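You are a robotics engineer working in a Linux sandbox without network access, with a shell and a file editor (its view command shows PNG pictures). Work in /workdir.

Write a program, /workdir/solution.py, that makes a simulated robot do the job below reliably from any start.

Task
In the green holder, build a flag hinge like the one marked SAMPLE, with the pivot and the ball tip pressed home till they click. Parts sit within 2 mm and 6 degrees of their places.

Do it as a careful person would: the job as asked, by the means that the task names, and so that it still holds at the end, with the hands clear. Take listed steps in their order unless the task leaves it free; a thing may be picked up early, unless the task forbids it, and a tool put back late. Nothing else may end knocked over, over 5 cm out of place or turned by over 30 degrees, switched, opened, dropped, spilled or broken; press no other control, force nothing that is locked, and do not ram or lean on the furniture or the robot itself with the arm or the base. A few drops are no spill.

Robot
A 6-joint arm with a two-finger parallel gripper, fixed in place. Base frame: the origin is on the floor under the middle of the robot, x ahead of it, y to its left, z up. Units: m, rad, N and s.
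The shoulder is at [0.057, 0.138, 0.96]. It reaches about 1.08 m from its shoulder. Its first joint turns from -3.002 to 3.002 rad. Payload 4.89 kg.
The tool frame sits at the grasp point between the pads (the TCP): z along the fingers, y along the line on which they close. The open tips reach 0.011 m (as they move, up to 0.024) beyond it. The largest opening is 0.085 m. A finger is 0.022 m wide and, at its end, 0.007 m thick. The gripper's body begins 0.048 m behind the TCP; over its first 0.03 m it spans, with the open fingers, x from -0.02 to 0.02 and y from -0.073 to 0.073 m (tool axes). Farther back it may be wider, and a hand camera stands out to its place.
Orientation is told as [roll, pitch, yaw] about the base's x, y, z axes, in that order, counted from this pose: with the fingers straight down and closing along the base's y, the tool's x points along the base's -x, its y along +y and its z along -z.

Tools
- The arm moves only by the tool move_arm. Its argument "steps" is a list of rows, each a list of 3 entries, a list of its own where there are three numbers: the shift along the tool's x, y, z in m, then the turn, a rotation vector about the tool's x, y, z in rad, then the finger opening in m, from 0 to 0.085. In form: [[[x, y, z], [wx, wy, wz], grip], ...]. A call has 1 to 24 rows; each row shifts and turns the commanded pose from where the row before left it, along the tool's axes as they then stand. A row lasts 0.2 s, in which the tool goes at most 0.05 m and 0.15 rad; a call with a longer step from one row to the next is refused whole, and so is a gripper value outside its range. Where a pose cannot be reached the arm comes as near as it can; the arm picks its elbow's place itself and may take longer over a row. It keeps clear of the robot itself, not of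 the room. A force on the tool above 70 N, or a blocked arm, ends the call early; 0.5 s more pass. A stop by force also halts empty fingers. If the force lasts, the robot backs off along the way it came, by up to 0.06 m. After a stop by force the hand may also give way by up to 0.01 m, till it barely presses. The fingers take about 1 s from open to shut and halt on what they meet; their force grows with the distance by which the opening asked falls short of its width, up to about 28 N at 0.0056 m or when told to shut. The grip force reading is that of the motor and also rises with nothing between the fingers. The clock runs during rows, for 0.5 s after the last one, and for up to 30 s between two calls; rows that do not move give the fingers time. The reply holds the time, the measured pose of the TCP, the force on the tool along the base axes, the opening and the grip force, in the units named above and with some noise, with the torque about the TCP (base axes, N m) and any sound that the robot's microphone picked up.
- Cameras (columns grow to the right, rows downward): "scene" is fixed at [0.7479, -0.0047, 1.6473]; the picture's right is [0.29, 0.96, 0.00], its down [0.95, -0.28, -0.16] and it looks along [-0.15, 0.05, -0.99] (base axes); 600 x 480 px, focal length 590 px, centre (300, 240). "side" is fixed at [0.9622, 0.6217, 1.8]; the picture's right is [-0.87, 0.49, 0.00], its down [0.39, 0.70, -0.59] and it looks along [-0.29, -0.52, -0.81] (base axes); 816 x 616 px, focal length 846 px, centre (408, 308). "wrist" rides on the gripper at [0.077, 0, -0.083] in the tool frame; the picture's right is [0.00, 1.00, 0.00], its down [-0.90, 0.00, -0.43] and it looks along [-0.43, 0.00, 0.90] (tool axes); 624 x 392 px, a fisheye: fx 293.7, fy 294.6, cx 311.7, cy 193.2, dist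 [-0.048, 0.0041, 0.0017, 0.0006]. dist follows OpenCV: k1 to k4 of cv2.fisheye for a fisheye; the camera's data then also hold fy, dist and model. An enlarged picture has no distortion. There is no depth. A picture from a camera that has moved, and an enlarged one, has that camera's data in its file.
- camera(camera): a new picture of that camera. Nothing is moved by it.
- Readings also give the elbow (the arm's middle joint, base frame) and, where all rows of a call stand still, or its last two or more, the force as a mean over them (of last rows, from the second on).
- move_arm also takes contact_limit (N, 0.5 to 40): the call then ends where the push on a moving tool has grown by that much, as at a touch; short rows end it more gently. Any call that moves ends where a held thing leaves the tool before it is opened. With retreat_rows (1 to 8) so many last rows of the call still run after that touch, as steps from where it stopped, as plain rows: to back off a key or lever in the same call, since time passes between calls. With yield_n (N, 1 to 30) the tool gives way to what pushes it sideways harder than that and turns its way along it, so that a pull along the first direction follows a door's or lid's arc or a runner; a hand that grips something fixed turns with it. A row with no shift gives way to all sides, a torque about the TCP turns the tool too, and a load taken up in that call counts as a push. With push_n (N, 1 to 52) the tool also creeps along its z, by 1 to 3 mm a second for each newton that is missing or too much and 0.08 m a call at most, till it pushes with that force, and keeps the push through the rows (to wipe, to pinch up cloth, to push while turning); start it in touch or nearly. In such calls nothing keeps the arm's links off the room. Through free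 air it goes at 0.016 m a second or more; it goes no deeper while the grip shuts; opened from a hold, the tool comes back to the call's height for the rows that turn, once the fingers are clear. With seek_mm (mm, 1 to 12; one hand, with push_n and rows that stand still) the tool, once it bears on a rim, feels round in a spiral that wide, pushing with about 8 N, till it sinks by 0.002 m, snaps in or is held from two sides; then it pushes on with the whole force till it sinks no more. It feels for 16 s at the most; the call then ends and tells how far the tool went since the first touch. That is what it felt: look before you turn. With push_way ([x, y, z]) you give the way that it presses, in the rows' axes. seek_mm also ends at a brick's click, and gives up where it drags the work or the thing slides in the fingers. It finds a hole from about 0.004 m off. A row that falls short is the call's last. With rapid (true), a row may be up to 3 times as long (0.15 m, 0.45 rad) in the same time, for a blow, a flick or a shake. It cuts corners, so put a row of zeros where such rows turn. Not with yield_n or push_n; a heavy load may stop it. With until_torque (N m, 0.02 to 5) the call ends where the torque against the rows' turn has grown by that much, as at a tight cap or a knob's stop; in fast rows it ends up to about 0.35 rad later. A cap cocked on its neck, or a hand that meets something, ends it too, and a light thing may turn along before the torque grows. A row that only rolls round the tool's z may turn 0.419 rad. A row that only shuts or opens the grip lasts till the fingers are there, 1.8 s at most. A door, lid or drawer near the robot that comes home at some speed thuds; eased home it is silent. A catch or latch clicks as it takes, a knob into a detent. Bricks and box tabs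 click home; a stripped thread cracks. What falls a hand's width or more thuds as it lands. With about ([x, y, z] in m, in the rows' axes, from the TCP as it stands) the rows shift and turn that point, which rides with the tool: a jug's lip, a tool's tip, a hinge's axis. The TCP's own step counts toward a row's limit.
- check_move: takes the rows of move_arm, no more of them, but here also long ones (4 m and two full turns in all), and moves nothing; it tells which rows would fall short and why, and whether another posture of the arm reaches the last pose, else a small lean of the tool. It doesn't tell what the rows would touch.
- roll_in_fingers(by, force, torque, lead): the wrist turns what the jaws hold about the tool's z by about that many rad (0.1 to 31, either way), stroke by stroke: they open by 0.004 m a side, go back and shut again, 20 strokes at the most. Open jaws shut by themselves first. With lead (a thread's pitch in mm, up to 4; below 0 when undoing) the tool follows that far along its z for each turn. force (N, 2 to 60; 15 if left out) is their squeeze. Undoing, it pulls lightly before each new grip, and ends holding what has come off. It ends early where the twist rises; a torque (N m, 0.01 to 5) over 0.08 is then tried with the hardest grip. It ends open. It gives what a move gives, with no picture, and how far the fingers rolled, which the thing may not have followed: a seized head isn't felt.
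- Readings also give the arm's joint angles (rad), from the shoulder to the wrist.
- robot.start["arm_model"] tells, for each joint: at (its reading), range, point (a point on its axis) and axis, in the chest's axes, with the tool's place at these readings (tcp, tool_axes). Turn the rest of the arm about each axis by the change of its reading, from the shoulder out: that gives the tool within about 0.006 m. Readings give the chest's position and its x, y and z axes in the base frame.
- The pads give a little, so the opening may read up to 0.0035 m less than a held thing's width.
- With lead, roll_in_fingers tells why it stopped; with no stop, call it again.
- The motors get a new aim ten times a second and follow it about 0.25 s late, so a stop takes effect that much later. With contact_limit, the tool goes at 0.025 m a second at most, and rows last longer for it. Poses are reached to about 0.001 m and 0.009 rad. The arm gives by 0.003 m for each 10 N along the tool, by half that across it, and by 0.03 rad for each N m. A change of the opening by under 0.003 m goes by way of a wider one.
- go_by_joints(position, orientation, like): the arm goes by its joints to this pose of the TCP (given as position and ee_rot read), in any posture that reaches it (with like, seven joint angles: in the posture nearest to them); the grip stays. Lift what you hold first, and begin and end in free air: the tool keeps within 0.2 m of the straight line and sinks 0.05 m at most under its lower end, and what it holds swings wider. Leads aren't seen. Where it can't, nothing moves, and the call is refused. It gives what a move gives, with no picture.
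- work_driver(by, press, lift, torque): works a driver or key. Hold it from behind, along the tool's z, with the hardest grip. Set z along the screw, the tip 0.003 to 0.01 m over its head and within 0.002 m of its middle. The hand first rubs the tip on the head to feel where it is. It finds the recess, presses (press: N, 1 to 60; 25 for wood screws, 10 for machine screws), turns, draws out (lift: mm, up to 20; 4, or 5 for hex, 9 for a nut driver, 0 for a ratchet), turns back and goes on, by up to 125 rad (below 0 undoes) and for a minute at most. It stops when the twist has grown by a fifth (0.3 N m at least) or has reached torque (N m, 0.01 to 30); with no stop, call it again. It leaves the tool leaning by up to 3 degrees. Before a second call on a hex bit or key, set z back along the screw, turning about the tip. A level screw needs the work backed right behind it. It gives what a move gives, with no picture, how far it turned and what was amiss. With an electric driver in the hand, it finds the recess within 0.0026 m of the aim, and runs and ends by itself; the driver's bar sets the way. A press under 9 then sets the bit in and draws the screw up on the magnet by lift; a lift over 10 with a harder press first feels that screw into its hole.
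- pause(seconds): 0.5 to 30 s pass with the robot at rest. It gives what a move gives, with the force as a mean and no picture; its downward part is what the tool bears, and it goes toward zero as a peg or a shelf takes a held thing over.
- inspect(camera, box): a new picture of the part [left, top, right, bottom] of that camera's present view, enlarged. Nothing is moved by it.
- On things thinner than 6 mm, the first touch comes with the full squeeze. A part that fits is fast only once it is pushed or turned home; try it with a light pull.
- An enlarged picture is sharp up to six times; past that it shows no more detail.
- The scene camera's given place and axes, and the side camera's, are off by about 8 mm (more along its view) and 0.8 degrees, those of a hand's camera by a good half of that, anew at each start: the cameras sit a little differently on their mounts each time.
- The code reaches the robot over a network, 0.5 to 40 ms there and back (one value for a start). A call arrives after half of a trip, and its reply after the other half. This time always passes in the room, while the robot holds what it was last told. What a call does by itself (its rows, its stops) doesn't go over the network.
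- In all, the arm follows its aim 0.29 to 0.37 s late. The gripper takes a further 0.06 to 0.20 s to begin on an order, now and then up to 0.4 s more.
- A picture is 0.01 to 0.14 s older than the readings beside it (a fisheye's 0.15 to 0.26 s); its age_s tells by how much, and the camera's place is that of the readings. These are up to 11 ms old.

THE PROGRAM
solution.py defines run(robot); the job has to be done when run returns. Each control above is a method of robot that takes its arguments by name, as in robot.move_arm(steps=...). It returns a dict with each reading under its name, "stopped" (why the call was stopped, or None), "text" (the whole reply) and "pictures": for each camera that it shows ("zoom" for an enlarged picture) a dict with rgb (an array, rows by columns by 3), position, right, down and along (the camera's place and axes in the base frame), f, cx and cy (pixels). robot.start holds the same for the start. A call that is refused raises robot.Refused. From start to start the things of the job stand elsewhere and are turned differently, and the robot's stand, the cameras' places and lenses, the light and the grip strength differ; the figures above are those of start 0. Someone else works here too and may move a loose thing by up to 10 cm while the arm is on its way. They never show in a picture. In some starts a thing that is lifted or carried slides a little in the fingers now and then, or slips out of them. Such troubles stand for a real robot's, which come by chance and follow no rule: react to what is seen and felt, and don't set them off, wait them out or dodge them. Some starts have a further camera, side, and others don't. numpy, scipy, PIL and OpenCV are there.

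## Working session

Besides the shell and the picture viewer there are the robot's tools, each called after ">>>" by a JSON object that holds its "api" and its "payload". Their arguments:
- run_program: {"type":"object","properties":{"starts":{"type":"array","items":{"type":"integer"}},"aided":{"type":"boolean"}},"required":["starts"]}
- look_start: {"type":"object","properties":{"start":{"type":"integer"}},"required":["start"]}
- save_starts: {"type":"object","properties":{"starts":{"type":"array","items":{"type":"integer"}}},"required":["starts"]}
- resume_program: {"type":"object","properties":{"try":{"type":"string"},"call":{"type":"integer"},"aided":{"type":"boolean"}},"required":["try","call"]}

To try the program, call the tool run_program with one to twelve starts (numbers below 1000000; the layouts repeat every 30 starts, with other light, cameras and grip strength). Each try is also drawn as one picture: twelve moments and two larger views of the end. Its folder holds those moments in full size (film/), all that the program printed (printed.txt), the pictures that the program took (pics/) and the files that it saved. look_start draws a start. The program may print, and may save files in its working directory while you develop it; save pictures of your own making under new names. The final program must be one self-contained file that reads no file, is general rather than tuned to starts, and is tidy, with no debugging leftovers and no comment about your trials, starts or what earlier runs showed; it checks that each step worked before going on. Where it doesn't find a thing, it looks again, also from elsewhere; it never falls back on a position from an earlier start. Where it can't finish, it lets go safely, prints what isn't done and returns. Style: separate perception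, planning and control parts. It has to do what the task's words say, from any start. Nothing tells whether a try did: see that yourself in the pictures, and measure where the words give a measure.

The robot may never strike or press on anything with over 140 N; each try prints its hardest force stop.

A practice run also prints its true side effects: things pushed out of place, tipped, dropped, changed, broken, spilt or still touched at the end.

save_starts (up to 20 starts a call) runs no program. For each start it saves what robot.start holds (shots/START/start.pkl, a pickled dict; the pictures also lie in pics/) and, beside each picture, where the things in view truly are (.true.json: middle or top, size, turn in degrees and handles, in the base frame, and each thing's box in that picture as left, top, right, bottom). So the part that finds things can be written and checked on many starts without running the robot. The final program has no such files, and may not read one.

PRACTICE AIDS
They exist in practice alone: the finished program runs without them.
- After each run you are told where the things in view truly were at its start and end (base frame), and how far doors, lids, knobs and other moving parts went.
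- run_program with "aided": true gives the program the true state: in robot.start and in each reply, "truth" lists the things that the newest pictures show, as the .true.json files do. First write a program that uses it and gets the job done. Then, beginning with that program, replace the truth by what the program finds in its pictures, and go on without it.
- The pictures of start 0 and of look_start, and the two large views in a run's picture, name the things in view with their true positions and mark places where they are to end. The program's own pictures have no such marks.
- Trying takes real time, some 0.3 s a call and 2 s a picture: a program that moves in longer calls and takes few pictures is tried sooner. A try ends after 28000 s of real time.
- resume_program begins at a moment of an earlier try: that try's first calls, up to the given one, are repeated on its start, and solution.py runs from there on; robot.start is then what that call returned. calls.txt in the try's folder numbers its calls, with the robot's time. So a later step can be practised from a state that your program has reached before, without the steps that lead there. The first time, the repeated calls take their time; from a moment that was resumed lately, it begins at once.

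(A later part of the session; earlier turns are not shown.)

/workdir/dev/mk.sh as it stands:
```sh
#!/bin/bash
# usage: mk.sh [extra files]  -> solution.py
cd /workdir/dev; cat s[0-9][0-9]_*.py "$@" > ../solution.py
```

```bash
cd /workdir/dev; cat s00_head.py s01_models.py s02_fit.py
```

```text
"""Builds a flag hinge in the green holder.

From the bottom up the hinge is: short wing, pivot (pressed home), washer, ball race, washer,
long wing (its leaf opposite the short one) and ball tip (pressed home).

The file has five parts: geometry and part models, perception, planning, control, and the job.
Lengths are in metres; a pose is a 4 x 4 matrix in the robot's base frame.
"""
import contextlib
import functools
import itertools

import cv2
import numpy as np
from scipy import ndimage
from scipy.optimize import least_squares
from scipy.spatial.transform import Rotation

MM = 1e-3
EX, EY, EZ = np.eye(3)


class Trouble(Exception):
    """A step did not work out; the caller may look again and retry."""


class NoWay(Trouble):
    """A move could not be planned; nothing has moved."""


# ======================================================================================
# Geometry and part models
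# ======================================================================================

def unit(v):
    v = np.asarray(v, float)
    return v / np.maximum(np.linalg.norm(v, axis=-1, keepdims=True), 1e-12)


def turn(vector):
    """Rotation matrix of a rotation vector."""
    return cv2.Rodrigues(np.array(vector, float))[0]


def turn_vector(rotation):
    return Rotation.from_matrix(rotation).as_rotvec()


def pose(rotation=None, at=(0, 0, 0)):
    out = np.eye(4)
    if rotation is not None:
        out[:3, :3] = rotation
    out[:3, 3] = at
    return out


def inverse(p):
    return pose(p[:3, :3].T, -p[:3, :3].T @ p[:3, 3])


def carry(p, points):
    """The points, given in the frame p, in the frame that p is given in."""
    return np.asarray(points, float) @ p[:3, :3].T + p[:3, 3]


def shifted(p, by):
    return pose(p[:3, :3], p[:3, 3] + by)


def frame(z, x):
    """Rotation with this z axis whose x axis is as near to x as can be."""
    z = unit(z)
    x = unit(np.asarray(x, float) - z * np.dot(x, z))
    return np.column_stack([x, np.cross(z, x), z])


def level(angle):
    return np.array([np.cos(angle), np.sin(angle), 0.0])


def heading(v):
    return float(np.arctan2(v[1], v[0]))


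def wrap(angle):
    return (angle + np.pi) % (2 * np.pi) - np.pi


def angle_between(a, b):
    return float(np.arccos(np.clip(np.dot(unit(a), unit(b)), -1, 1)))


def tilt(p):
    return angle_between(p[:3, 2], EZ)


def gap(a, b):
    """Distance and angle between two poses."""
    return (float(np.linalg.norm(a[:3, 3] - b[:3, 3])),
            float(np.linalg.norm(turn_vector(a[:3, :3].T @ b[:3, :3]))))


def between(a, b, share):
    rotation = a[:3, :3] @ turn(share * turn_vector(a[:3, :3].T @ b[:3, :3]))
    return pose(rotation, a[:3, 3] + share * (b[:3, 3] - a[:3, 3]))


class Shape:
    """A rigid thing in its own frame, described in millimetres.

    It holds sampled edges with the normals of the faces that meet there, turned surfaces whose
    outlines depend on the viewpoint, and convex solids for hiding edges and keeping clear.
    """

    def __init__(self, name, spacing=1.5):
        self.name = name
        self.spacing = spacing
        self.edges = np.zeros((0, 4, 3))    # point, tangent and two face normals
        self.sharp = np.zeros(0, bool)      # a rounded edge shows only as an outline
        self.cones = []                     # r0, z0, r1, z1 about the z axis
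        self.balls = []                     # radius, height of the centre
        self.solids = []                    # outward normals, offsets, centre, bounding radius
        self.skin = np.zeros((0, 3))        # points spread over the surface

    def _add_edges(self, points, tangents, first, second, sharp=True):
        self.sharp = np.append(self.sharp, [sharp] * len(points))
        rows = np.broadcast_arrays(points * MM, unit(tangents), unit(first), unit(second))
        self.edges = np.concatenate([self.edges, np.stack(rows, axis=1)])

    def _add_solid(self, normals, offsets, skin):
        centre = (skin.min(0) + skin.max(0)) / 2
        radius = np.linalg.norm(skin - centre, axis=1).max()
        self.solids.append((np.array(normals, float), np.array(offsets, float) * MM,
                            centre * MM, radius * MM))
        self.skin = np.concatenate([self.skin, skin * MM])

    def line(self, a, b, first, second):
        a, b = np.array(a, float), np.array(b, float)
        count = max(2, round(np.linalg.norm(b - a) / self.spacing))
        share = (np.arange(count)[:, None] + 0.5) / count
        self._add_edges(a + share * (b - a), b - a, first, second)
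        return self

    def circle(self, radius, centre, first, second, axis=EZ, sharp=True):
        """A round edge; the face normals are given as (outward, along the axis)."""
        count = max(10, round(2 * np.pi * radius / (0.7 * self.spacing)))
        angles = (np.arange(count) + 0.5) * 2 * np.pi / count
        out = np.column_stack([np.cos(angles), np.sin(angles), 0 * angles]) @ frame(axis, EX).T
        self._add_edges(np.array(centre, float) + radius * out, np.cross(axis, out),
                        first[0] * out + first[1] * axis, second[0] * out + second[1] * axis, sharp)
        return self

    def rod(self, radius, z0, z1, x=0.0, y=0.0):
        """A solid cylinder along z."""
        out = np.array([level(a) for a in np.arange(16) * np.pi / 8])
        heights = np.linspace(z0, z1, int((z1 - z0) / 6) + 2)
        skin = np.concatenate([radius * out + [x, y, z] for z in heights])
        self._add_solid([*out, EZ, -EZ], [*(radius + out @ [x, y, 0]), z1, -z0], skin)
        return self

    def block(self, xs, ys, zs):
        """A solid box."""
        axes = [np.linspace(a, b, int((b - a) / 6) + 2) for a, b in (xs, ys, zs)]
        grid = np.stack(np.meshgrid(*axes), -1).reshape(-1, 3)
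        low, high = np.array([xs, ys, zs], float).T
        outer = (np.isclose(grid, low) | np.isclose(grid, high)).any(axis=1)
        self._add_solid([*np.eye(3), *-np.eye(3)], [*high, *-low], grid[outer])
        return self

    def box(self, xs, ys, zs, without=()):
        """A solid box with its edges, less those of the faces named like '-z' in without."""
        spans = np.array([xs, ys, zs], float)
        for i, j in ((0, 1), (0, 2), (1, 2)):
            for u, v in itertools.product((0, 1), repeat=2):
                if {"-+"[u] + "xyz"[i], "-+"[v] + "xyz"[j]} & set(without):
                    continue
                ends = spans.T.copy()
                ends[:, i], ends[:, j] = spans[i, u], spans[j, v]
                self.line(*ends, np.eye(3)[i] * (2 * u - 1), np.eye(3)[j] * (2 * v - 1))
        return self.block(xs, ys, zs)

    def turned(self, profile, rounded=False):
        """The edges and outlines of a profile of (radius, z), run with the material on its left."""
        profile = np.array(profile, float)
        steps = np.diff(profile, axis=0)
        normals = unit(np.column_stack([steps[:, 1], -steps[:, 0]]))
        for i in range(1, len(profile) - 1):
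            first, second = normals[i - 1:i + 1]
            sharp = not rounded or min(first[0], second[0]) < 0.5
            self.circle(profile[i, 0], (0, 0, profile[i, 1]), first, second, sharp=sharp)
        for i, step in enumerate(steps):
            if step[1] > 2.5:
                self.cones.append(np.concatenate(profile[i:i + 2]) * MM)
        return self

    def ball(self, radius, z):
        self.balls.append((radius * MM, z * MM))
        out = unit([d for d in itertools.product((-1, 0, 1), repeat=3) if any(d)])
        self._add_solid(out, 0.96 * radius + out[:, 2] * z, radius * out + [0, 0, z])
        return self

    def bounds(self):
        """The middle of the finished shape and its radius about that."""
        middle = (self.skin.min(0) + self.skin.max(0)) / 2
        return middle, float(np.linalg.norm(self.skin - middle, axis=1).max())

    def outline(self, eye):
        """Points and tangents of the edges and outlines that face an eye in the shape's frame."""
        rays = unit(eye - self.edges[:, 0])
        faces = np.einsum("ij,ikj->ik", rays, self.edges[:, 2:])
        facing = (faces.max(axis=1) > 0.06) & (self.sharp | (faces.min(axis=1) < 0))
        points, tangents = [self.edges[facing, 0]], [self.edges[facing, 1]]
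        away, bearing = np.hypot(eye[0], eye[1]), heading(eye)
        for r0, z0, r1, z1 in self.cones:
            grazing = r0 + (r1 - r0) * (eye[2] - z0) / (z1 - z0)
            if abs(grazing) < 0.95 * away:
                count = max(2, round((z1 - z0) / MM / self.spacing))
                share = (np.arange(count)[:, None] + 0.5) / count
                for side in (-1, 1):
                    out = level(bearing + side * np.arccos(grazing / away))
                    a, b = r0 * out + z0 * EZ, r1 * out + z1 * EZ
                    points.append(a + share * (b - a))
                    tangents.append(np.tile(unit(b - a), (count, 1)))
        for radius, z in self.balls:
            ray = eye - z * EZ
            sine = radius / np.linalg.norm(ray)
            axes = frame(ray, np.cross(ray, [0.3, 0.5, 0.1]))
            angles = np.arange(0, 2 * np.pi, 0.7 * self.spacing * MM / radius)
            out = np.column_stack([np.cos(angles), np.sin(angles)]) @ axes[:, :2].T
            points.append(z * EZ + radius * (sine * axes[:, 2] + np.sqrt(1 - sine ** 2) * out))
            tangents.append(np.cross(axes[:, 2], out))
        return np.concatenate(points), np.concatenate(tangents)

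    def hides(self, points, eye, shrink):
        """Which points the solids, made smaller by shrink, hide from the eye (own frame)."""
        hidden = np.zeros(len(points), bool)
        rays = eye - points
        for normals, offsets, centre, radius in self.solids:
            if (normals @ eye - offsets).max() < 12 * MM:
                continue    # the camera's own housing
            near = np.flatnonzero(np.linalg.norm(np.cross(unit(rays), centre - points), axis=1) < radius)
            room = offsets - shrink - points[near] @ normals.T
            rate = rays[near] @ normals.T
            limit = room / np.where(np.abs(rate) < 1e-12, 1e-12, rate)
            enter = np.where(rate <= -1e-12, limit, 0).max(axis=1, initial=0)
            leave = np.where(rate > -1e-12, limit, 1).min(axis=1, initial=1)
            hidden[near[enter < leave]] = True
        return hidden

    def distance(self, points):
        """Lower bound of each point's distance from the solids (own frame); negative inside."""
        return np.min([(points @ n.T - d).max(axis=1) for n, d, _, _ in self.solids], axis=0)


class Body:
    """A shape at a pose.

    If it was fitted to pictures, so many points of its outline should be visible in them, and
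    its quality is the share of those at which they do show an edge.
    """

    def __init__(self, shape, where, quality=0.0, visible=0):
        self.shape, self.pose, self.quality, self.visible = shape, where, quality, visible

    @property
    def evidence(self):
        """How much the pictures speak for this pose; parts that it would hide count for nothing."""
        return (self.quality - 0.4) * self.visible

    @property
    def at(self):
        return self.pose[:3, 3]

    @property
    def middle(self):
        return carry(self.pose, self.shape.bounds[0])

    @property
    def radius(self):
        return self.shape.bounds[1]

    def skin(self):
        return carry(self.pose, self.shape.skin)

    def distance(self, points):
        return self.shape.distance(carry(inverse(self.pose), points))

    def turned(self, vector, about):
        """The body turned by a rotation vector about a point, both given in its own frame."""
        rotation = turn(vector)
        return Body(self.shape, self.pose @ pose(rotation, about - rotation @ about))

    def within(self, outer):
        """The body, given in the frame outer, in the frame that outer is given in."""
        return Body(self.shape, outer @ self.pose, self.quality, self.visible)


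KNUCKLE = 46            # height of a wing's knuckle, mm
BORE_FLOOR = 12         # height of the bottom of the short wing's blind bore, mm
PIVOT_LENGTH = 105
BOARD_TOP = 10          # thickness of the wooden boards, mm
HOLDER_FLOOR = 8        # thickness of the holder's base, mm
HOLDER_WALL = 16


def wing_shape(name, length, leaf, holes, blind):
    """Knuckle along z from its lower end, leaf along x."""
    mouth = [(6.25, KNUCKLE), (5.25, KNUCKLE - 1), (5.25, KNUCKLE - 2)]
    foot = [(0, 0)] if blind else [(r, KNUCKLE - z) for r, z in mouth[::-1]]
    shape = Shape(name).turned([*foot, (10, 0), (10, KNUCKLE), *mouth]).rod(10, 0, KNUCKLE)
    shape.box((10, length), (-2, 2), leaf, without=["-x"])
    for (x, z), side in itertools.product(holes, (-1, 1)):
        shape.circle(2.9, (x, 2 * side, z), (0, side), (0, side), EY)
    if blind:
        shape.circle(10, (0, 0, BORE_FLOOR - 1), (1, 0), (1, 0))
    return shape


def ring_shape(name, radius, height):
    profile = [(5.25, 1), (5.8, 0), (radius, 0), (radius, height), (5.8, height), (5.25, height - 1)]
    return Shape(name, 1.0).turned(profile).rod(radius, 0, height)


def pivot_shape():
    shape = Shape("pivot").turned([(0, 0), (3.8, 0), (5, 1.2), (5, 94), (4.3, 95), (0, 95)], rounded=True)
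    shape.turned([(3.5, 95), (3.5, 103.7), (2.3, PIVOT_LENGTH), (0, PIVOT_LENGTH)], rounded=True)
    return shape.rod(5, 0, 95).rod(3.5, 95, PIVOT_LENGTH)


def tip_shape():
    shape = Shape("ball tip", 1.0).turned([(3.7, 1), (4.4, 0), (10, 0), (10, 9.7), (8, 11.2)])
    return shape.rod(10, 0, 10).ball(9, 21.3)


def holder_shape():
    """Origin on the floor of the pocket under the knuckle's axis, x along the leaf's slot."""
    shape = Shape("holder", 2.0).box((-41.8, 79.8), (-23.8, 23.8), (-HOLDER_FLOOR, 0))
    wall = (0, HOLDER_WALL + 0.2)
    for side in (-1, 1):
        shape.box((-10.25, 10.25), sorted((12.4 * side, 18 * side)), wall, without=["-z"])
        shape.box((22.3, 48.4), sorted((4.35 * side, 18 * side)), wall, without=["-z"])
        shape.box(sorted((19 + 31.5 * side, 19 + 37 * side)), (-18, 18), wall, without=["-z"])
        for x0, x1 in ((-18, 10), (22, 56)):
            shape.line((x0, 18 * side, 0), (x1, 18 * side, 0), side * EY, side * EY)
        shape.line((19 + 37 * side, -18, 0), (19 + 37 * side, 18, 0), side * EX, side * EX)
        bolt = [[19 + 50.1 * side, 0, 4] + 6.1 * level(np.pi * (2 * i + 1) / 6) for i in range(7)]
        for a, b in itertools.pairwise(bolt):
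            shape.line(a, b, EZ, EZ)
        shape.rod(6, 0, 4, x=19 + 50.1 * side)
    return shape


RING_PEGS = [(-46, -22, 20), (0, -22, 20), (46, -22, 20)]     # seats on the parts board, mm
PIVOT_SOCKET = (-35, 27, BOARD_TOP)


def parts_board_shape():
    shape = Shape("parts board", 3.0).box((-70, 70), (-50, 50), (0, BOARD_TOP), without=["-z"])
    shape.box((-50, -20), (12, 42), (BOARD_TOP, 45.3), without=["-z"])
    for x, y, z in RING_PEGS:
        shape.rod(7, BOARD_TOP, z, x, y)
    return shape
< truncated lines 364-404 >
...   # half the width of a finger, mm


def finger_reach(opening):
    """How far the finger tips stand out beyond the TCP."""
    return np.sqrt(57.15 ** 2 - max(opening / MM / 2 - 6.2, 0) ** 2) * MM - 33.15 * MM


@functools.lru_cache(maxsize=None)
def hand_shape(opening_mm):
    """The gripper with its camera and the last link of the arm, in the tool frame."""
    tip, half = finger_reach(opening_mm * MM) / MM, opening_mm / 2
    shape = Shape("hand")
    for side in (-1, 1):
        def across(inner, outer):
            return sorted((side * inner, side * outer))
        shape.block((-PAD, PAD), across(half, half + 7), (tip - 38, tip))
        shape.block((-8, 8), across(half + 7, half + 13), (tip - 38, tip - 7))
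        shape.block((-18, 18), across(half + 2, half + 29), (tip - 56, tip - 38))
    shape.block((-20, 20), (-58 - half * 0.4, 58 + half * 0.4), (-100, -48))
    shape.block((-55, -30), (-16, 16), (-126, -84)).block((38, 101), (-16, 16), (-132, -84))
    return shape.rod(40, -215, -100)


def hand(tool, opening):
    return Body(hand_shape(round(opening / MM)), tool)


# ======================================================================================
# Perception: pictures, and fitting shapes to their edges
# ======================================================================================

NOMINAL_MOUNT = pose(frame([-0.4303, 0, 0.9027], EY), [0.0769, 0, -0.0829])
BINS = 8                # number of edge directions that are told apart
PICTURE_JITTER = 0.12 * MM


class Mount:
    """The wrist camera's pose in the tool frame; all its pictures share one."""

    def __init__(self):
        self.pose = NOMINAL_MOUNT.copy()


def gradients(rgb, blur):
    """Colour structure tensor (xx, xy, yy) and the strength that counts as an edge."""
    smooth = cv2.GaussianBlur(rgb.astype(np.float32), (0, 0), blur)
    gx, gy = (cv2.Sobel(smooth, cv2.CV_32F, *d, scale=0.125) for d in ((1, 0), (0, 1)))
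    tensor = np.dstack([(gx * gx).mean(2), (gx * gy).mean(2), (gy * gy).mean(2)])
    strength = np.sqrt(tensor[::3, ::3, 0] + tensor[::3, ::3, 2])
    return tensor, max(1.3, 2.2 * float(np.median(strength[strength > 0.01])))


def edge_maps(rgb, tolerance, valid=None):
    """For each edge direction, how near each pixel is to such an edge (0 to 255)."""
    tensor, floor = gradients(rgb, 0.8)
    xx, xy, yy = cv2.split(tensor)
    strength = np.sqrt(xx + yy)
    angle = 0.5 * np.arctan2(2 * xy, xx - yy)
    steps = [(16 * strength * f(angle)).astype(np.int16) for f in (np.cos, np.sin)]
    ridge = cv2.Canny(*steps, 16 * floor, 16 * floor, L2gradient=True) > 0
    ridge &= strength > 1.5 * cv2.GaussianBlur(strength, (0, 0), 4) - 6
    if valid is not None:
        ridge &= valid
    maps = np.zeros((BINS, *ridge.shape), np.uint8)
    for k in range(BINS):
        along = ridge & (np.abs(np.cos(angle - k * np.pi / BINS)) > np.cos(0.85 * np.pi / BINS))
        for edges, worth in ((along, 150), (along & (strength > 2.5 * floor), 255)):
            away = cv2.distanceTransform((~edges).astype(np.uint8), cv2.DIST_L2, 3)
            near = worth * np.clip(1 - (np.minimum(away, tolerance) / tolerance) ** 2, 0, 1)
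            maps[k] = np.maximum(maps[k], near.astype(np.uint8))
    return maps


def direction_bin(normals):
    return np.round(np.arctan2(normals[:, 1], normals[:, 0]) * BINS / np.pi).astype(int) % BINS


class View:
    """An undistorted picture from the wrist camera."""

    def __init__(self, picture, tool, opening, mount):
        self.rgb, self.f = picture["rgb"], picture["f"]
        self.centre = np.array([picture["cx"], picture["cy"]]) - 0.5
        self.size = np.array(self.rgb.shape[1::-1])
        self.tool, self.opening, self.mount = tool, opening, mount
        self.hand = hand(tool, opening)
        self.tensor, self.floor = gradients(self.rgb, 0.9)
        self._maps = {}

    @property
    def eye(self):
        return self.tool @ self.mount.pose

    def project(self, points):
        local = carry(inverse(self.eye), points)
        return self.f * local[..., :2] / np.maximum(local[..., 2:], 1e-3) + self.centre

    def inside(self, pixels, margin=2):
        return ((pixels > margin) & (pixels < self.size - 1 - margin)).all(axis=-1)

    def scale(self, point):
        """Pixels per metre at a point."""
        return self.f / max(carry(inverse(self.eye), point)[2], 1e-3)

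    def unhidden(self, points, others):
        eye = self.eye[:3, 3]
        seen = np.ones(len(points), bool)
        for other in (self.hand, *others):
            back = inverse(other.pose)
            shrink = -0.2 * MM if other is self.hand else 0.6 * MM
            seen &= ~other.shape.hides(carry(back, points), carry(back, eye), shrink)
        return seen

    def outline(self, body, others=()):
        """The body's visible edge points (own frame), their pixels and their picture normals."""
        eye = carry(inverse(body.pose), self.eye[:3, 3])
        points, tangents = body.shape.outline(eye)
        world = carry(body.pose, points)
        pixels = self.project(world)
        step = self.project(world + MM * tangents @ body.pose[:3, :3].T) - pixels
        keep = self.inside(pixels) & (np.linalg.norm(step, axis=1) > 0.2 * MM * self.scale(body.at))
        keep[keep] = ~body.shape.hides(points[keep], eye, 1.1 * MM)
        keep[keep] = self.unhidden(world[keep], others)
        return points[keep], pixels[keep], unit(step[keep])[:, ::-1] * [-1, 1]

    def edges_across(self, pixels, normals, reach):
        """Offsets and weights of the three best edges along each normal, within reach pixels."""
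        steps = np.arange(-int(reach) - 1, int(reach) + 2)
        grid = (pixels[:, None] + steps[:, None] * normals[:, None]).astype(np.float32)
        xx, xy, yy = cv2.split(cv2.remap(self.tensor, grid, None, cv2.INTER_LINEAR))
        nx, ny = normals[:, :1], normals[:, 1:]
        across = nx * nx * xx + 2 * nx * ny * xy + ny * ny * yy
        strength = np.sqrt(np.maximum(across - 3 * (xx + yy - across), 0))
        before, here, after = strength[:, :-2], strength[:, 1:-1], strength[:, 2:]
        peak = (here >= before) & (here > after) & (here > self.floor)
        offset = steps[1:-1] + 0.5 * (before - after) / np.minimum(before - 2 * here + after, -1e-6)
        weight = np.where(peak, np.minimum(here / (10 * self.floor), 1) ** 0.6, 0)
        best = np.argsort(-weight * np.exp(-(steps[1:-1] / reach) ** 2), axis=1)[:, :3]
        weight = np.take_along_axis(weight, best, 1)
        return np.where(weight > 0, np.take_along_axis(offset, best, 1), 0), weight

    def maps(self, point, tolerance):
        """Edge maps for things near a point, and the factor by which they are reduced."""
        scale = self.scale(point)
        factor = min(1.0, round(2.5 / (scale * MM), 1) or 0.1)
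        key = factor, max(2, round(tolerance * scale * factor))
        if key not in self._maps:
            small = cv2.resize(self.rgb, None, fx=factor, fy=factor, interpolation=cv2.INTER_AREA)
            self._maps[key] = edge_maps(small, key[1])
        return self._maps[key], factor

    def colours(self, points, others=()):
        """The colours at those of the points that are in view."""
        pixels = self.project(points)
        pixels = np.round(pixels[self.inside(pixels) & self.unhidden(points, others)]).astype(int)
        return self.rgb[pixels[:, 1], pixels[:, 0]].astype(float)


def shift_scores(views, body, shifts, others=(), tolerance=1.2 * MM):
    """For each shift of the body, the share of its outline that falls on edges; and its length."""
    total, visible = np.zeros(len(shifts)), 0
    for view in views:
        points, _, normals = view.outline(body, others)
        if len(points) < 8:
            continue
        pick = np.linspace(0, len(points) - 1, min(len(points), 140)).astype(int)
        maps, factor = view.maps(body.middle, tolerance)
        pixels = (view.project(carry(body.pose, points[pick]) + shifts[:, None]) + 0.5) * factor
        pixels = np.clip(pixels.astype(int), 0, np.array(maps.shape[:0:-1]) - 1)
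        hits = maps[direction_bin(normals[pick]), pixels[..., 1], pixels[..., 0]]
        total += len(points) * hits.mean(axis=1) / 255
        visible += len(points)
    return total / max(visible, 1), visible


def lattice(spans, step, axes=np.eye(3)):
    """Shifts on a grid that runs from -span to span along each of the axes (columns)."""
    ticks = [np.arange(-int(span / step), int(span / step) + 1) * step for span in spans]
    return np.stack(np.meshgrid(*ticks), -1).reshape(-1, 3) @ axes.T


def best_shift(views, body, shifts, others=()):
    scores, visible = shift_scores(views, body, shifts, others)
    best = int(np.argmax(scores - 2 * np.linalg.norm(shifts, axis=1)))
    return Body(body.shape, shifted(body.pose, shifts[best]), float(scores[best]), visible)


class Matches:
    """Edge points of a body in one view, with the picture's edges near them."""

    def __init__(self, view, body, reach, others=()):
        self.view = view
        self.points, self.pixels, self.normals = view.outline(body, others)
        self.scale = view.scale(body.middle)
        self.reach = max(2.5, reach * self.scale)
        self.offsets = self.weights = np.zeros((0, 3))
        if len(self.points):
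            self.offsets, self.weights = view.edges_across(self.pixels, self.normals, self.reach)

    def pull(self, where, jitter, sharpness):
        """Residuals (pixels), their weights, and their gradients by the points' places."""
        eye = self.view.eye
        world = carry(where, self.points)
        local = carry(inverse(eye), world)
        moved = self.view.project(world) + jitter * self.scale - self.pixels
        misses = (moved * self.normals).sum(axis=1)[:, None] - self.offsets
        spread = max(0.6, self.reach / sharpness)
        belief = self.weights * np.exp(-0.5 * (misses / spread) ** 2)
        total = belief.sum(axis=1) + 1e-12
        residuals = (belief * misses).sum(axis=1) / total
        weights = total / (total + 0.15) / (4 * spread ** 2)
        depthwise = -(self.normals * local[:, :2]).sum(axis=1) / local[:, 2]
        slopes = np.column_stack([self.normals, depthwise]) * (self.view.f / local[:, 2:])
        return world, residuals, weights, slopes @ eye[:3, :3].T

    def support(self):
        """How many of the points have an edge right at them."""
        close = np.abs(self.offsets) < max(1.2, 0.3 * MM * self.scale)
        return float(np.minimum((self.weights * close).max(axis=1, initial=0) * 2.5, 1).sum())


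class Doubt:
    """How far a body may be from its guessed pose: along and about three axes (columns).

    The axes meet at a point of the body (own frame), by default its middle.
    """

    def __init__(self, along, about, axes=np.eye(3), point=None):
        self.axes, self.point = axes, point
        self.weights = 1 / np.concatenate([np.broadcast_to(along, 3), np.broadcast_to(about, 3)]) ** 2

    def centre(self, body):
        return body.middle if self.point is None else carry(body.pose, self.point)


def adjust(matches, body, guess, doubt, jitters, mount=None, sharpness=(2, 2.5, 3, 4, 5)):
    """Gauss-Newton steps on the body's pose, each picture's small jitter and perhaps the mount."""
    size = 12 + jitters.size
    prior = np.concatenate([doubt.weights, [(8 * MM) ** -2] * 3, [0.015 ** -2] * 3,
                            [PICTURE_JITTER ** -2] * jitters.size])
    for sharp in sharpness:
        middle = doubt.centre(body)
        state = np.zeros(size)
        state[:3] = (middle - doubt.centre(guess)) @ doubt.axes
        state[3:6] = turn_vector(body.pose[:3, :3] @ guess.pose[:3, :3].T) @ doubt.axes
        state[12:] = jitters.ravel()
        if mount:
            error = inverse(NOMINAL_MOUNT) @ mount.pose
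            state[6:12] = [*error[:3, 3], *turn_vector(error[:3, :3])]
        normal, right = np.diag(prior), -prior * state
        for i, match in enumerate(matches):
            world, residuals, weights, slopes = match.pull(body.pose, jitters[i], sharp)
            jacobian = np.zeros((len(world), size))
            jacobian[:, :3] = slopes @ doubt.axes
            jacobian[:, 3:6] = np.cross(world - middle, slopes) @ doubt.axes
            jacobian[:, 12 + 2 * i:14 + 2 * i] = match.normals * match.scale
            if mount:
                eye = match.view.eye
                jacobian[:, 6:9] = -slopes @ eye[:3, :3]
                jacobian[:, 9:12] = -np.cross(world - eye[:3, 3], slopes) @ eye[:3, :3]
            normal += jacobian.T @ (jacobian * weights[:, None])
            right -= jacobian.T @ (weights * residuals)
        step = np.linalg.solve(normal, right)
        rotation = turn(doubt.axes @ step[3:6])
        body = Body(body.shape, pose(rotation @ body.pose[:3, :3],
                                     middle + rotation @ (body.at - middle) + doubt.axes @ step[:3]))
        jitters += step[12:].reshape(-1, 2)
        if mount:
            mount.pose = mount.pose @ pose(turn(step[9:12]), step[6:9])
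    return body


def rated(views, body, others=()):
    """The body with the quality that the views give it."""
    matches = [Matches(view, body, 0.5 * MM, others) for view in views]
    visible = max(sum(len(match.points) for match in matches), 30)
    return Body(body.shape, body.pose, sum(match.support() for match in matches) / visible, visible)


def fit(views, start, doubt, others=(), reaches=(2.0, 1.2, 0.7, 0.5), guess=None):
    """The pose near start at which the shape's outline lies best on the pictures' edges."""
    body, jitters = start, np.zeros((len(views), 2))
    for reach in reaches:
        matches = [Matches(view, body, reach * MM, others) for view in views]
        body = adjust(matches, body, guess or start, doubt, jitters)
    return rated(views, body, others)


def calibrate(views, holders, mount):
    """Sets the mount from the holder as fitted in each view alone; returns the holder."""
    guess = Body(HOLDER, pose(turn(EZ * heading(holders[0].pose[:3, 0])), holders[0].at))
    points = HOLDER.skin[::40]
    pixels = [view.project(carry(holder.pose, points)) for view, holder in zip(views, holders)]

    def misses(x):
        mount.pose = NOMINAL_MOUNT @ pose(turn(x[3:6]), x[:3])
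        world = carry(shifted(guess.pose @ pose(turn(EZ * x[9])), x[6:9]), points)
        return np.concatenate([(view.project(world) - seen).ravel() for view, seen in zip(views, pixels)]
                              + [x[:3] / (4 * MM), x[3:6] / 0.008])

    x = least_squares(misses, np.zeros(10)).x
    misses(x)
    holder = Body(HOLDER, shifted(guess.pose @ pose(turn(EZ * x[9])), x[6:9]))
    doubt, jitters = Doubt(20 * MM, (0.002, 0.002, 0.2)), np.zeros((len(views), 2))
    for reach in (1.2, 0.8, 0.6, 0.5):
        matches = [Matches(view, holder, reach * MM) for view in views]
        holder = adjust(matches, holder, guess, doubt, jitters, mount)
    return rated(views, holder)
```

```bash
cd /workdir/dev; ./mk.sh x_dev.py; cat x_dev.py; sed -n 60,110p s01_models.py; cat sum.sh lg.sh
```

```text
# ---- development logging (not part of the final file) ----
import time as _time, pickle as _pickle, re as _re
_print = print
_LOG = []
def print(*a): note(*a)
def note(*a):
    _LOG.append(" ".join(map(str, a)))
    with open("log.txt", "a") as f: f.write(_LOG[-1] + "\n")
_QUIET = True
def show(b): return f"{b.shape.name} {np.round(b.at*1e3,1).tolist()} ax {np.round(b.pose[:3,2],3).tolist()} yaw {np.degrees(heading(b.pose[:3,0])):.1f} q {b.quality:.2f}"
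_VIEWS = []; _FITS = []
class _Spy:
    def __init__(s, robot): s.r = robot; s.start = robot.start; s.Refused = robot.Refused; s.n = 0
    def __getattr__(s, name):
        f = getattr(s.r, name)
        def call(**kw):
            r = f(**kw); s.n += 1
            if name != "inspect":
                opts = " ".join(f"{k}={v}" for k, v in kw.items() if k not in ("steps", "push_way"))
                extra = {k: v for k, v in r.items() if k not in ("text", "pictures", "stopped", "clock", "position", "ee_rot", "force", "torque", "gripper_width", "grip_force", "joint angles", "elbow", "chest position", "chest axes", "mean force", "truth", "stops so far", "joints allow a turn about the tool's z of")}
                note(f"   #{s.n} t{r.get('clock')} {name.replace('move_arm','')}[{len(kw.get('steps', []))}] {opts or ''} p{np.round(np.array(r.get('position'))*1e3,1).tolist()} F{r.get('mean force', r.get('force'))} w{r.get('gripper_width')} g{r.get('grip_force')} {r['stopped'] or ''} {extra or ''}")
            else: note(f"   #{s.n} view {len(_VIEWS)} rss {_rss()}")
            return r
        return call
_look = Eyes.look
def _look2(s, *a):
    v = _look(s, *a); v.index = len(_VIEWS); _VIEWS.append(dict(jpg=cv2.imencode(".png", v.rgb)[1], f=v.f, cx=v.centre[0] + .5, cy=v.centre[1] + .5, tool=v.tool, w=v.opening)); _MOUNT[:] = [v.mount]; _dump(); return v
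_MOUNT = []
def _dump(always=False):
    if always or len(_VIEWS) % 5 == 3 or True: _pickle.dump(dict(views=_VIEWS, fits=_FITS, mount=_MOUNT[0].pose if _MOUNT else None), open("views.pkl", "wb"))
Eyes.look = _look2
_fit = fit
def fit(views, start, doubt, others=(), **kw):
    b = _fit(views, start, doubt, others, **kw)
    if len(kw.get("reaches", [0])) and kw.get("reaches", [0])[0] < 4:
        _LAST.append(b)
    return b
_LAST = []
def _finder(name):
    f = globals()[name]
    def g(views, body, *a):
        _LAST.clear(); r = f(views, body, *a); vs = views if isinstance(views, list) else [views]
        b = max(_LAST, key=lambda x: x.quality) if r is None else r.within(vs[0].tool) if name == "find_held" else r
        ref = body.within(vs[0].tool) if name == "find_held" else body
        note("      " + name, [v.index for v in vs], "NONE" if r is None else "", show(b), "moved", np.round((b.at - ref.at) * 1e3, 1).tolist(), f"{np.degrees(gap(b.pose, ref.pose)[1]):.0f}deg")
        _FITS.extend((v.index, b.shape.name, b.pose.copy(), v.outline(b, a[0] if a else ())[1]) for v in vs)
        return r
    globals()[name] = g
for _n in ("find_again", "find_held", "find_over"): _finder(_n)
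def _wrap(name):
    f = getattr(Job, name)
    def g(s, *a, **k):
        t = _time.process_time()
        note(">", name, *[x.name if isinstance(x, Shape) else show(x) for x in a if isinstance(x, (Shape, Body))])
        try: r = f(s, *a, **k)
        except Trouble as e:
            if not getattr(e, 'noted', 0): note('!!', e); e.noted = 1
            raise
        if name == "search":
            for b in s.things(): note("      ", show(b))
        if name == "calibrate":
            e = inverse(NOMINAL_MOUNT) @ s.eyes.mount.pose; note("      mount", np.round(e[:3, 3] * 1e3, 2), np.round(np.degrees(turn_vector(e[:3, :3])), 2), show(s.holder))
        if _time.process_time() - t > 3: note("<", name, f"{_time.process_time() - t:.0f}s")
        return r
    setattr(Job, name, g)
for _n in [n for n in vars(Job) if n not in ("things", "room", "go", "overview", "missing", "find", "rise_to", "next_seat", "look_at", "look_over", "locate", "has_clicked", "build", "do") and not n.startswith("_") and callable(getattr(Job, n))]: _wrap(_n)
_plan_handling = plan_handling
def plan_handling(room, holder, part, goal, start):
    t = _time.process_time(); g, p = _plan_handling(room, holder, part, goal, start)
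    T = part.pose @ g.tool
    note("      plan", "goal" if p is goal else "bench", f"cost {g.cost:.2f} snug {g.snug} tool z {np.round(T[:3,2],2).tolist()} y {np.round(T[:3,1],2).tolist()} {_time.process_time()-t:.1f}s")
    return g, p
_run = run
def run(robot):
    import faulthandler; faulthandler.enable(open("fault.txt", "w"))
    try:
        _run(_Spy(robot))
    finally:
        _dump(True)
        _print(_LOG[-1][:200])

def parts_board_shape():
    shape = Shape("parts board", 3.0).box((-70, 70), (-50, 50), (0, BOARD_TOP), without=["-z"])
    shape.box((-50, -20), (12, 42), (BOARD_TOP, 45.3), without=["-z"])
    for x, y, z in RING_PEGS:
        shape.rod(7, BOARD_TOP, z, x, y)
    return shape


def peg_board_shape():
    """Origin on the bench under the board's one peg."""
    shape = Shape("peg board", 3.0).box((-97, 27), (-74, 26), (0, BOARD_TOP), without=["-z"])
    return shape.turned([(4.5, BOARD_TOP), (4.5, 36), (0, 36)]).rod(4.5, BOARD_TOP, 36)


def sample_shape():
    """Origin on the bench under the hinge's axis, x along the short wing's leaf."""
    foot = 30
    shape = Shape("sample", 3.0).box((-80, 57), (-20, 20), (0, foot), without=["-z"])
    shape.turned([(10, foot), (10, foot + 116), (8, foot + 117.5)]).rod(10, foot, foot + 116)
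    shape.box((10, 48), (-2, 2), (foot, foot + 46), without=["-x", "-z"])
    shape.box((-78, -10), (-2, 2), (foot + 64, foot + 102), without=["+x"])
    return shape.ball(9, foot + 127.3)


SHORT = wing_shape("short wing", 48, (0, KNUCKLE), [(34.2, 12), (34.2, 34)], blind=True)
LONG = wing_shape("long wing", 78, (4, 42), [(30.2, 23), (64.4, 13), (64.4, 33)], blind=False)
WASHER = ring_shape("washer", 9.85, 3)
RACE = ring_shape("ball race", 10, 7.6)
PIVOT = pivot_shape()
TIP = tip_shape()
HOLDER = holder_shape()
PARTS_BOARD = parts_board_shape()
PEG_BOARD = peg_board_shape()
SAMPLE = sample_shape()
WINGS = (SHORT, LONG)
RINGS = (WASHER, RACE)
SMALL = (*RINGS, TIP)
ROUND = (*SMALL, PIVOT)
PRESSED = (PIVOT, TIP)
PARTS = (*WINGS, *ROUND)

# The hinge from the bottom up: each part with the height of its lower end in the holder, mm.
HINGE = [(SHORT, 0), (PIVOT, BORE_FLOOR), (WASHER, 46), (RACE, 49), (WASHER, 57), (LONG, 60),
         (TIP, 107)]

WIDEST = 0.085          # largest finger opening
PAD = 11                # half the width of a finger, mm


def finger_reach(opening):
#!/bin/bash
# usage: sum.sh RUNPREFIX  -> troubles and doubtful fits of each start
for d in /workdir/runs/$1_start*; do echo "== ${d##*/}: $(grep -c '^   #' $d/log.txt) calls, $(grep -o "heard': '[a-z, ]*" $d/log.txt | cut -c10- | tr '\n' ' ')"
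grep -E "^DROP|^!!|^Trace|plan bench|^> press_home|^> swing|NONE| q 0\.[0-5].*moved|moved.*[^0-9]([5-9]|[1-9][0-9])\.[0-9][],]" $d/log.txt | sed -E 's/ ax \[[^]]*\]//; s/^ +//' | cut -c1-140; done
#!/bin/bash
# usage: lg.sh RUN [from-pattern]  -> condensed log without the moves
cat /workdir/runs/$1/log.txt | grep -vE "^   #[0-9]+ view" | grep -E "^[>!<]|heard|stopped|      (plan|held|mount)|^      (fit|  ?[a-z])|^[a-z]" | cut -c1-190
```

```bash
cd /workdir/dev; cat s03_find.py
```

```text
# ======================================================================================
# Perception: searching the bench
# ======================================================================================

CELL = 2 * MM
REACH = 1.03            # how far from the robot a part can be taken from the bench


class Layers:
    """The level edges that several views show, laid onto level planes round a point.

    An edge gathers the votes of all views only on the plane at its true height. The edges that
    earlier views show too are left out.
    """

    def __init__(self, views, centre, half, earlier=()):
        self.height = centre[2]
        self.corner = centre[:2] - half
        self.size = np.round(2 * np.asarray(half) / CELL * np.ones(2)).astype(int)
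        self.plans = [self._plan(view) for view in views]
        self.earlier = [self._plan(view) for view in earlier]
        self.layers = {}

    def _plan(self, view):
        """The view's edge maps as if all that it shows lay on the lowest plane."""
        square = np.array([[0, 0], [200, 0], [200, 200], [0, 200]], np.float32)
        foot = view.eye[:3, 3] + view.eye[:3, 2] * (self.height - view.eye[2, 3]) / view.eye[2, 2]
        start = foot[:2] - 0.4
        places = np.column_stack([foot[:2] + (square - 100) * MM, [self.height] * 4])
        warp = cv2.getPerspectiveTransform(square + 300, view.project(places).astype(np.float32))
        smooth = cv2.GaussianBlur(view.rgb, (0, 0), max(0.01, 0.4 * (view.scale(foot) * MM - 1)))
        flags = cv2.WARP_INVERSE_MAP | cv2.INTER_LINEAR
        picture = cv2.warpPerspective(smooth, warp, (800, 800), flags=flags, borderMode=cv2.BORDER_REPLICATE)
        grid = np.stack([*np.meshgrid(*(start[:, None] + (np.arange(100) * 8 + 3.5) * MM)),
                         np.full((100, 100), self.height)], -1).reshape(-1, 3)
        valid = view.inside(view.project(grid), 6) & view.unhidden(grid, ())
        valid = cv2.resize(valid.reshape(100, 100).astype(np.uint8), (800, 800), interpolation=cv2.INTER_NEAREST)
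        maps = edge_maps(picture, 3.5, valid > 0) * valid
        return view.eye[:3, 3], start, np.dstack([*maps, valid])

    def layer(self, step):
        """Votes by edge direction on the plane so many cells above the lowest."""
        if step not in self.layers:
            votes = self._votes(self.plans, step)
            if self.earlier:
                votes -= 0.8 * np.clip(self._votes(self.earlier, step), 0, np.maximum(votes, 0))
            votes = np.moveaxis(votes / 2, 2, 0).astype(np.int8)
            self.layers[step] = np.pad(votes, ((0, 0), (64, 64), (64, 64)))
        return self.layers[step]

    def _votes(self, plans, step):
        total = np.zeros((*self.size[::-1], BINS + 1), np.float32)
        for eye, start, plan in plans:
            spread = (eye[2] - self.height) / (eye[2] - self.height - step * CELL)
            offset = (eye[:2] + spread * (self.corner - eye[:2]) - start) / MM
            warp = np.column_stack([np.eye(2) * spread * CELL / MM, offset])
            total += cv2.warpAffine(plan, warp, tuple(self.size), flags=cv2.WARP_INVERSE_MAP)
        votes = total[..., :BINS] - 0.6 * total[..., :BINS].mean(axis=2, keepdims=True)
        return votes / (total[..., BINS:] + 0.3)

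    def scores(self, body):
        """For each cell, the best score and yaw of the body when it is moved there and turned."""
        eye = carry(inverse(body.pose), body.middle + 0.5 * EZ)
        points, tangents = body.shape.outline(eye)
        keep = (np.abs(tangents @ body.pose[2, :3]) < 0.45) & ~body.shape.hides(points, eye, 1.1 * MM)
        pick = np.flatnonzero(keep)[np.linspace(0, keep.sum() - 1, 70).astype(int)]
        points, tangents = carry(body.pose, points[pick]), tangents[pick] @ body.pose[:3, :3].T
        layers = [self.layer(round(z / CELL)) for z in points[:, 2]]
        is_round = body.shape in ROUND and tilt(body.pose) < 0.1
        count = 1 if is_round else int(2 * np.pi * np.hypot(*points.T[:2]).max() / (4.5 * MM))
        best, yaws = np.zeros(self.size[::-1], np.int16), np.zeros(self.size[::-1], np.float32)
        width, depth = self.size
        for yaw in np.arange(count) * 2 * np.pi / count:
            cells = np.round(points @ turn(yaw * EZ).T[:, :2] / CELL).astype(int) + 64
            bins = direction_bin(tangents @ turn((yaw + np.pi / 2) * EZ).T)
            total = np.zeros_like(best)
            for layer, k, (x, y) in zip(layers, bins, cells):
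                total += layer[k, y:y + depth, x:x + width]
            yaws[total > best] = yaw
            np.maximum(best, total, out=best)
        return best / np.float32(127 * len(points)), yaws

    def guesses(self, shape, count, others=()):
        """The likeliest places of a shape that the other things leave free: standing, and lying."""
        found = []
        for lying in (False, True):
            stances = [body for body in resting(shape) if (abs(body.pose[2, 2]) < 0.7) == lying]
            if stances:
                found += first_free(self._peaks(stances), count, others)
        return found

    def poses(self, shape, count, others):
        """The likeliest poses of a part that may lie or lean in any way."""
        found = []
        for stance in resting(shape) + leaning(shape):
            scores, yaws = self.scores(stance)
            found.append(self._placed(stance, scores, yaws, *np.unravel_index(scores.argmax(), scores.shape)))
        return first_free(sorted(found, key=lambda body: -body.quality), count, others)

    def _peaks(self, stances):
        scores, yaws = (np.array(part) for part in zip(*map(self.scores, stances)))
        top = scores.max(axis=0)
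        peaks = np.argwhere((top == ndimage.maximum_filter(top, 7)) & (top > 0.1))
        for y, x in sorted(peaks, key=lambda cell: -top[tuple(cell)])[:80]:
            k = scores[:, y, x].argmax()
            yield self._placed(stances[k], scores[k], yaws[k], y, x)

    def _placed(self, stance, scores, yaws, y, x):
        place = pose(turn(yaws[y, x] * EZ), [*(self.corner + np.array([x, y]) * CELL), self.height])
        return Body(stance.shape, place @ stance.pose, scores[y, x])


def first_free(guesses, count, others):
    """The first few guesses that are clear of the other things and, if parts, within reach."""
    free = (guess for guess in guesses if not overlaps(guess, others, 4 * MM)
            and (guess.shape not in PARTS or np.hypot(*guess.middle[:2]) < REACH))
    return list(itertools.islice(free, count))


def rested(shape, rotation, lift=0.0):
    """The shape so turned, with its middle over the origin and its lowest point at z = lift."""
    body = Body(shape, pose(rotation))
    return Body(shape, pose(rotation, [*-body.middle[:2], lift - body.skin()[:, 2].min()]))


def resting(shape):
    """The ways in which a shape may rest on the bench or on a board, apart from its yaw."""
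    upright, over = np.eye(3), turn(np.pi * EX)
    lying = [turn(side * np.pi / 2 * EX) for side in (1, -1)]
    if shape is SHORT:
        flat = [upright, over] + [turn(0.167 * EY) @ r for r in lying]
        slanted = [turn(pitch * EY) for pitch in (-0.3, -0.16, 0.16, 0.3)]
    elif shape is LONG:
        flat = [turn(0.058 * EY), turn(0.103 * EY) @ lying[0]]
        slanted = [turn(pitch * EY) for pitch in (-0.17, -0.06, 0.17, 0.28)]
    elif shape in ROUND:
        flat = {PIVOT: [upright, lying[0]], TIP: [upright, turn(1.66 * EX)], RACE: [upright, lying[0]]}.get(shape, [upright])
        slanted = []
    else:
        return [rested(shape, upright)]
    return ([rested(shape, r, lift) for r in flat for lift in (0, BOARD_TOP * MM)]
            + [rested(shape, r) for r in slanted])


def leaning(shape):
    """A part in stances of all kinds, with its lowest point on the bench or on a board."""
    stances = []
    for polar in np.arange(0.25, 3.0 if shape in (SHORT, PIVOT, TIP) else 1.7, 0.25):
        count = round(22 * np.sin(polar)) if shape in WINGS else 1
        for spin in np.arange(count) * 2 * np.pi / count:
            stances += [rested(shape, turn(polar * EX) @ turn(spin * EZ), lift) for lift in (0, 8 * MM)]
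    return stances


def has_colour(views, body, others):
    """Whether the body's upper side shows the colour of its material."""
    skin = body.skin()
    top = skin[skin[:, 2] > skin[:, 2].max() - 3 * MM] if body.shape in RINGS else skin[::5]
    top = top + 0.25 * (body.middle - top) * [1, 1, 0]
    colours = np.concatenate([view.colours(top, others) for view in views])
    if len(colours) < 4:
        return False
    red, green, blue = np.median(colours + 5, axis=0)
    if body.shape is HOLDER:
        return green > 1.2 * red and green > 1.03 * blue
    if body.shape in RINGS:
        return (green > 225 or min(red, green) > 1.35 * blue) == (body.shape is WASHER)
    return True


def overlaps(body, others, depth=2.5 * MM):
    """Whether the body shares its place with one of the others."""
    skin = body.skin()
    inner = np.concatenate([skin, (skin + body.middle) / 2])
    for other in others:
        apart = np.linalg.norm(other.middle - body.middle)
        if body.shape in ROUND and other.shape in ROUND and apart < 14 * MM:
            return True
        socket = body.shape is PIVOT and other.shape is PARTS_BOARD and tilt(body.pose) < 0.2
        if apart < other.radius + body.radius and not socket and np.mean(other.distance(inner) < -depth) > 0.06:
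            return True
    return False


def best(bodies):
    return max(bodies, key=lambda body: body.evidence)


def right_way_round(views, body, others):
    """Settles which end is which, for the shapes whose ends look alike or nearly so."""
    flip = np.pi * (EZ if body.shape is PEG_BOARD else EX)
    other = rated(views, body.turned(flip, body.shape.bounds[0]), others)
    if body.shape in (SHORT, PIVOT, PEG_BOARD):
        return best([body, other])
    return other if body.shape in (LONG, *RINGS) and body.pose[2, 2] < 0 else body


def is_flat(body):
    """Whether the body is a board or a small round part that seems to stand level."""
    return body.shape not in PARTS or (body.shape in SMALL and tilt(body.pose) < 0.15)


def refit(views, guess, others, **options):
    """Fits a body near a guess. What seems to stand level is taken to do so."""
    flat = is_flat(guess)
    if flat:
        rotation = frame(EZ, guess.pose[:3, 0])
        guess = Body(guess.shape, pose(rotation, guess.middle - rotation @ guess.shape.bounds[0]))
    return fit(views, guess, Doubt((5 * MM, 5 * MM, 3 * MM), (0.004, 0.004, 0.1) if flat else 0.1), others, **options)


def borne_out(views, guesses, others, enough, earlier=()):
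    """The guesses that the views, unlike any earlier ones, bear out well enough once fitted."""
    found = []
    for guess in guesses:
        seen = [view for view in views if view.inside(view.project(guess.middle), -20)]
        if seen and not overlaps(guess, others, 4 * MM):
            body = refit(seen, guess, others, reaches=(4, 3, 2, 1.5))
            if (body.quality > max(enough, rated(earlier, body, others).quality + 0.22)
                    and not overlaps(body, others) and has_colour(seen, body, others)):
                found.append(right_way_round(seen, body, others))
    return found


def surest(bodies):
    return max(bodies, key=lambda body: body.quality, default=None)


def places_on(views, board, shape, others):
    """Where the parts board may hold a part of a shape."""
    seats = RING_PEGS if shape in RINGS else [PIVOT_SOCKET] if shape is PIVOT else []
    places = [Body(shape, board.pose @ pose(None, np.array(seat) * MM)) for seat in seats]
    if shape is TIP:
        middle = Body(TIP, board.pose @ pose(None, BOARD_TOP * MM * EZ))
        shifts = lattice((0.066, 0.046, 0), 2 * MM, board.pose[:3, :3])
        for shift in shifts[np.argsort(-shift_scores(views, middle, shifts)[0])[:400]]:
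            place = Body(TIP, shifted(middle.pose, shift))
            if len(places) < 5 and not overlaps(place, [*others, *places]):
                places.append(place)
    return places


SWINGS = [side * angle for angle in (0.08, 0.16, 0.25, 0.36, 0.5, 0.7) for side in (-1, 1)]


def twists(body, angles=(-0.14, -0.07, 0.07, 0.14)):
    """The body as it is and, if it is a wing, turned about its knuckle by each of the angles."""
    return [body] + [body.turned(angle * EZ, np.zeros(3)) for angle in angles if body.shape in WINGS]


def lookalikes(body):
    """Poses in which most of a wing's or the pivot's outline stays where it is."""
    if body.shape is PIVOT:
        return [Body(PIVOT, body.pose @ pose(None, slide * MM * EZ)) for slide in np.arange(-20, 20, 0.8)]
    return twists(body, np.arange(-0.8, 0.8, 0.025))


def best_fit(views, guesses, shifts, refine, others=(), count=3):
    """The best of the guesses once they are shifted onto the edges and refined.

    A pose that looks much the same is taken instead if the views clearly speak for it.
    """
    def refined(options, shifts, count):
        slid = [best_shift(views, option, shifts, others) for option in options]
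        return best(map(refine, sorted(slid, key=lambda body: -body.evidence)[:count]))

    seen = refined(guesses, shifts, count)
    if seen.shape in (*WINGS, PIVOT):
        other = refined(lookalikes(seen), np.zeros((1, 3)), 2)
        return other if other.evidence > seen.evidence + 8 else seen
    return seen


def find_again(views, body, others):
    """The body as the views show it close to where it was; None if it is not there."""
    shifts = lattice((6 * MM, 6 * MM, 0), MM)
    seen = best_fit(views, twists(body), shifts, lambda guess: refit(views, guess, others), others)
    if seen.quality < 0.45 or (seen.quality < 0.85 and not has_colour(views, seen, others)):
        return None
    return right_way_round(views, seen, others) if body.shape in (SHORT, PIVOT) else seen


def find_held(view, held):
    """A part between the pads, in the tool frame, which may have slid or swung since last seen."""
    axes, expected = view.tool[:3, :3], held.within(view.tool)
    pads = carry(inverse(held.pose), (finger_reach(view.opening) - 6 * MM) * EZ)

    def near(guess):
        doubt = Doubt((0.8 * MM, 0.5 * MM, 4 * MM), (0.03, 0.05, 0.05), axes, pads)
        return fit([view], guess, doubt, guess=Body(held.shape, pose(guess.pose[:3, :3], expected.at)))

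    def far(guess):
        return fit([view], guess, Doubt((3 * MM, 0.5 * MM, 3 * MM), 0.07, axes, pads))

    seen = best_fit([view], [expected], lattice((2 * MM, MM, 8 * MM), MM, axes), near)
    if seen.quality < 0.72:
        swung = [twist for angle in (0, *SWINGS) for twist in twists(expected.turned(angle * held.pose[1, :3], pads))]
        other = best_fit([view], swung, lattice((0.024, 0, 0.024), 1.2 * MM, axes), far, count=5)
        seen = other if other.evidence > seen.evidence + 0.08 * seen.visible else seen
    return seen.within(inverse(view.tool)) if seen.quality > 0.45 else None


def find_over(views, seat, others):
    """A part at its seat in the hinge or caught anywhere above it; None if it is not there."""
    def upright(guess):
        return fit(views, guess, Doubt((1.5 * MM, 1.5 * MM, 3 * MM), (0.02, 0.02, 0.1)), others)

    def askew(guess):
        return fit(views, guess, Doubt(3 * MM, 0.1), others)

    seen = best_fit(views, twists(seat), lattice((MM, MM, 0.04), MM) + 0.032 * EZ, upright, others)
    if seen.quality < 0.65:
        tilted = [seat.turned(angle * axis, np.zeros(3)) for angle in SWINGS[:8] for axis in (EX, EY)]
        other = best_fit(views, tilted, lattice((6 * MM, 6 * MM, 0.03), 1.5 * MM) + 0.03 * EZ, askew, others, 5)
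        seen = other if other.quality > seen.quality + 0.12 else seen
    there = seen.quality > 0.55 and seen.at[2] > seat.at[2] - 1.7 * MM and has_colour(views, seen, others)
    return seen if there else None


def is_over(part, seat, height):
    """Whether a part stands upright on the axis of its seat, less than a height above it."""
    off = part.at - seat.at
    return np.hypot(*off[:2]) < 2 * MM and off[2] < height and tilt(part.pose) < 0.1


class Eyes:
    """Takes enlarged pictures with the wrist camera."""

    def __init__(self, robot, arm):
        self.arm, self.mount = arm, Mount()
        self.lens = robot.start["pictures"]["wrist"]

    def look(self, point, radius):
        """A view of a ball round a point, from where the arm stands."""
        ray = carry(inverse(self.arm.tool @ self.mount.pose), point)
        angle, size = angle_between(ray, EZ), np.array(self.lens["rgb"].shape[1::-1])
        bent = angle * np.polyval([*self.lens["dist"][::-1], 1], angle ** 2)
        middle = np.array([self.lens["cx"], self.lens["cy"]]) + self.lens["f"] * bent * unit(ray[:2])
        half = np.clip(self.lens["f"] * np.arctan(radius / np.linalg.norm(ray)), 52, 150)
        middle = np.clip(middle, half, size - half)
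        box = [int(edge) for edge in (*(middle - half), *(middle + half))]
        picture = self.arm.call("inspect", camera="wrist", box=box)["pictures"]["zoom"]
        rotation = frame(picture["along"], picture["right"]) @ NOMINAL_MOUNT[:3, :3].T
        return View(picture, pose(rotation, self.arm.tool[:3, 3]), self.arm.opening, self.mount)
```

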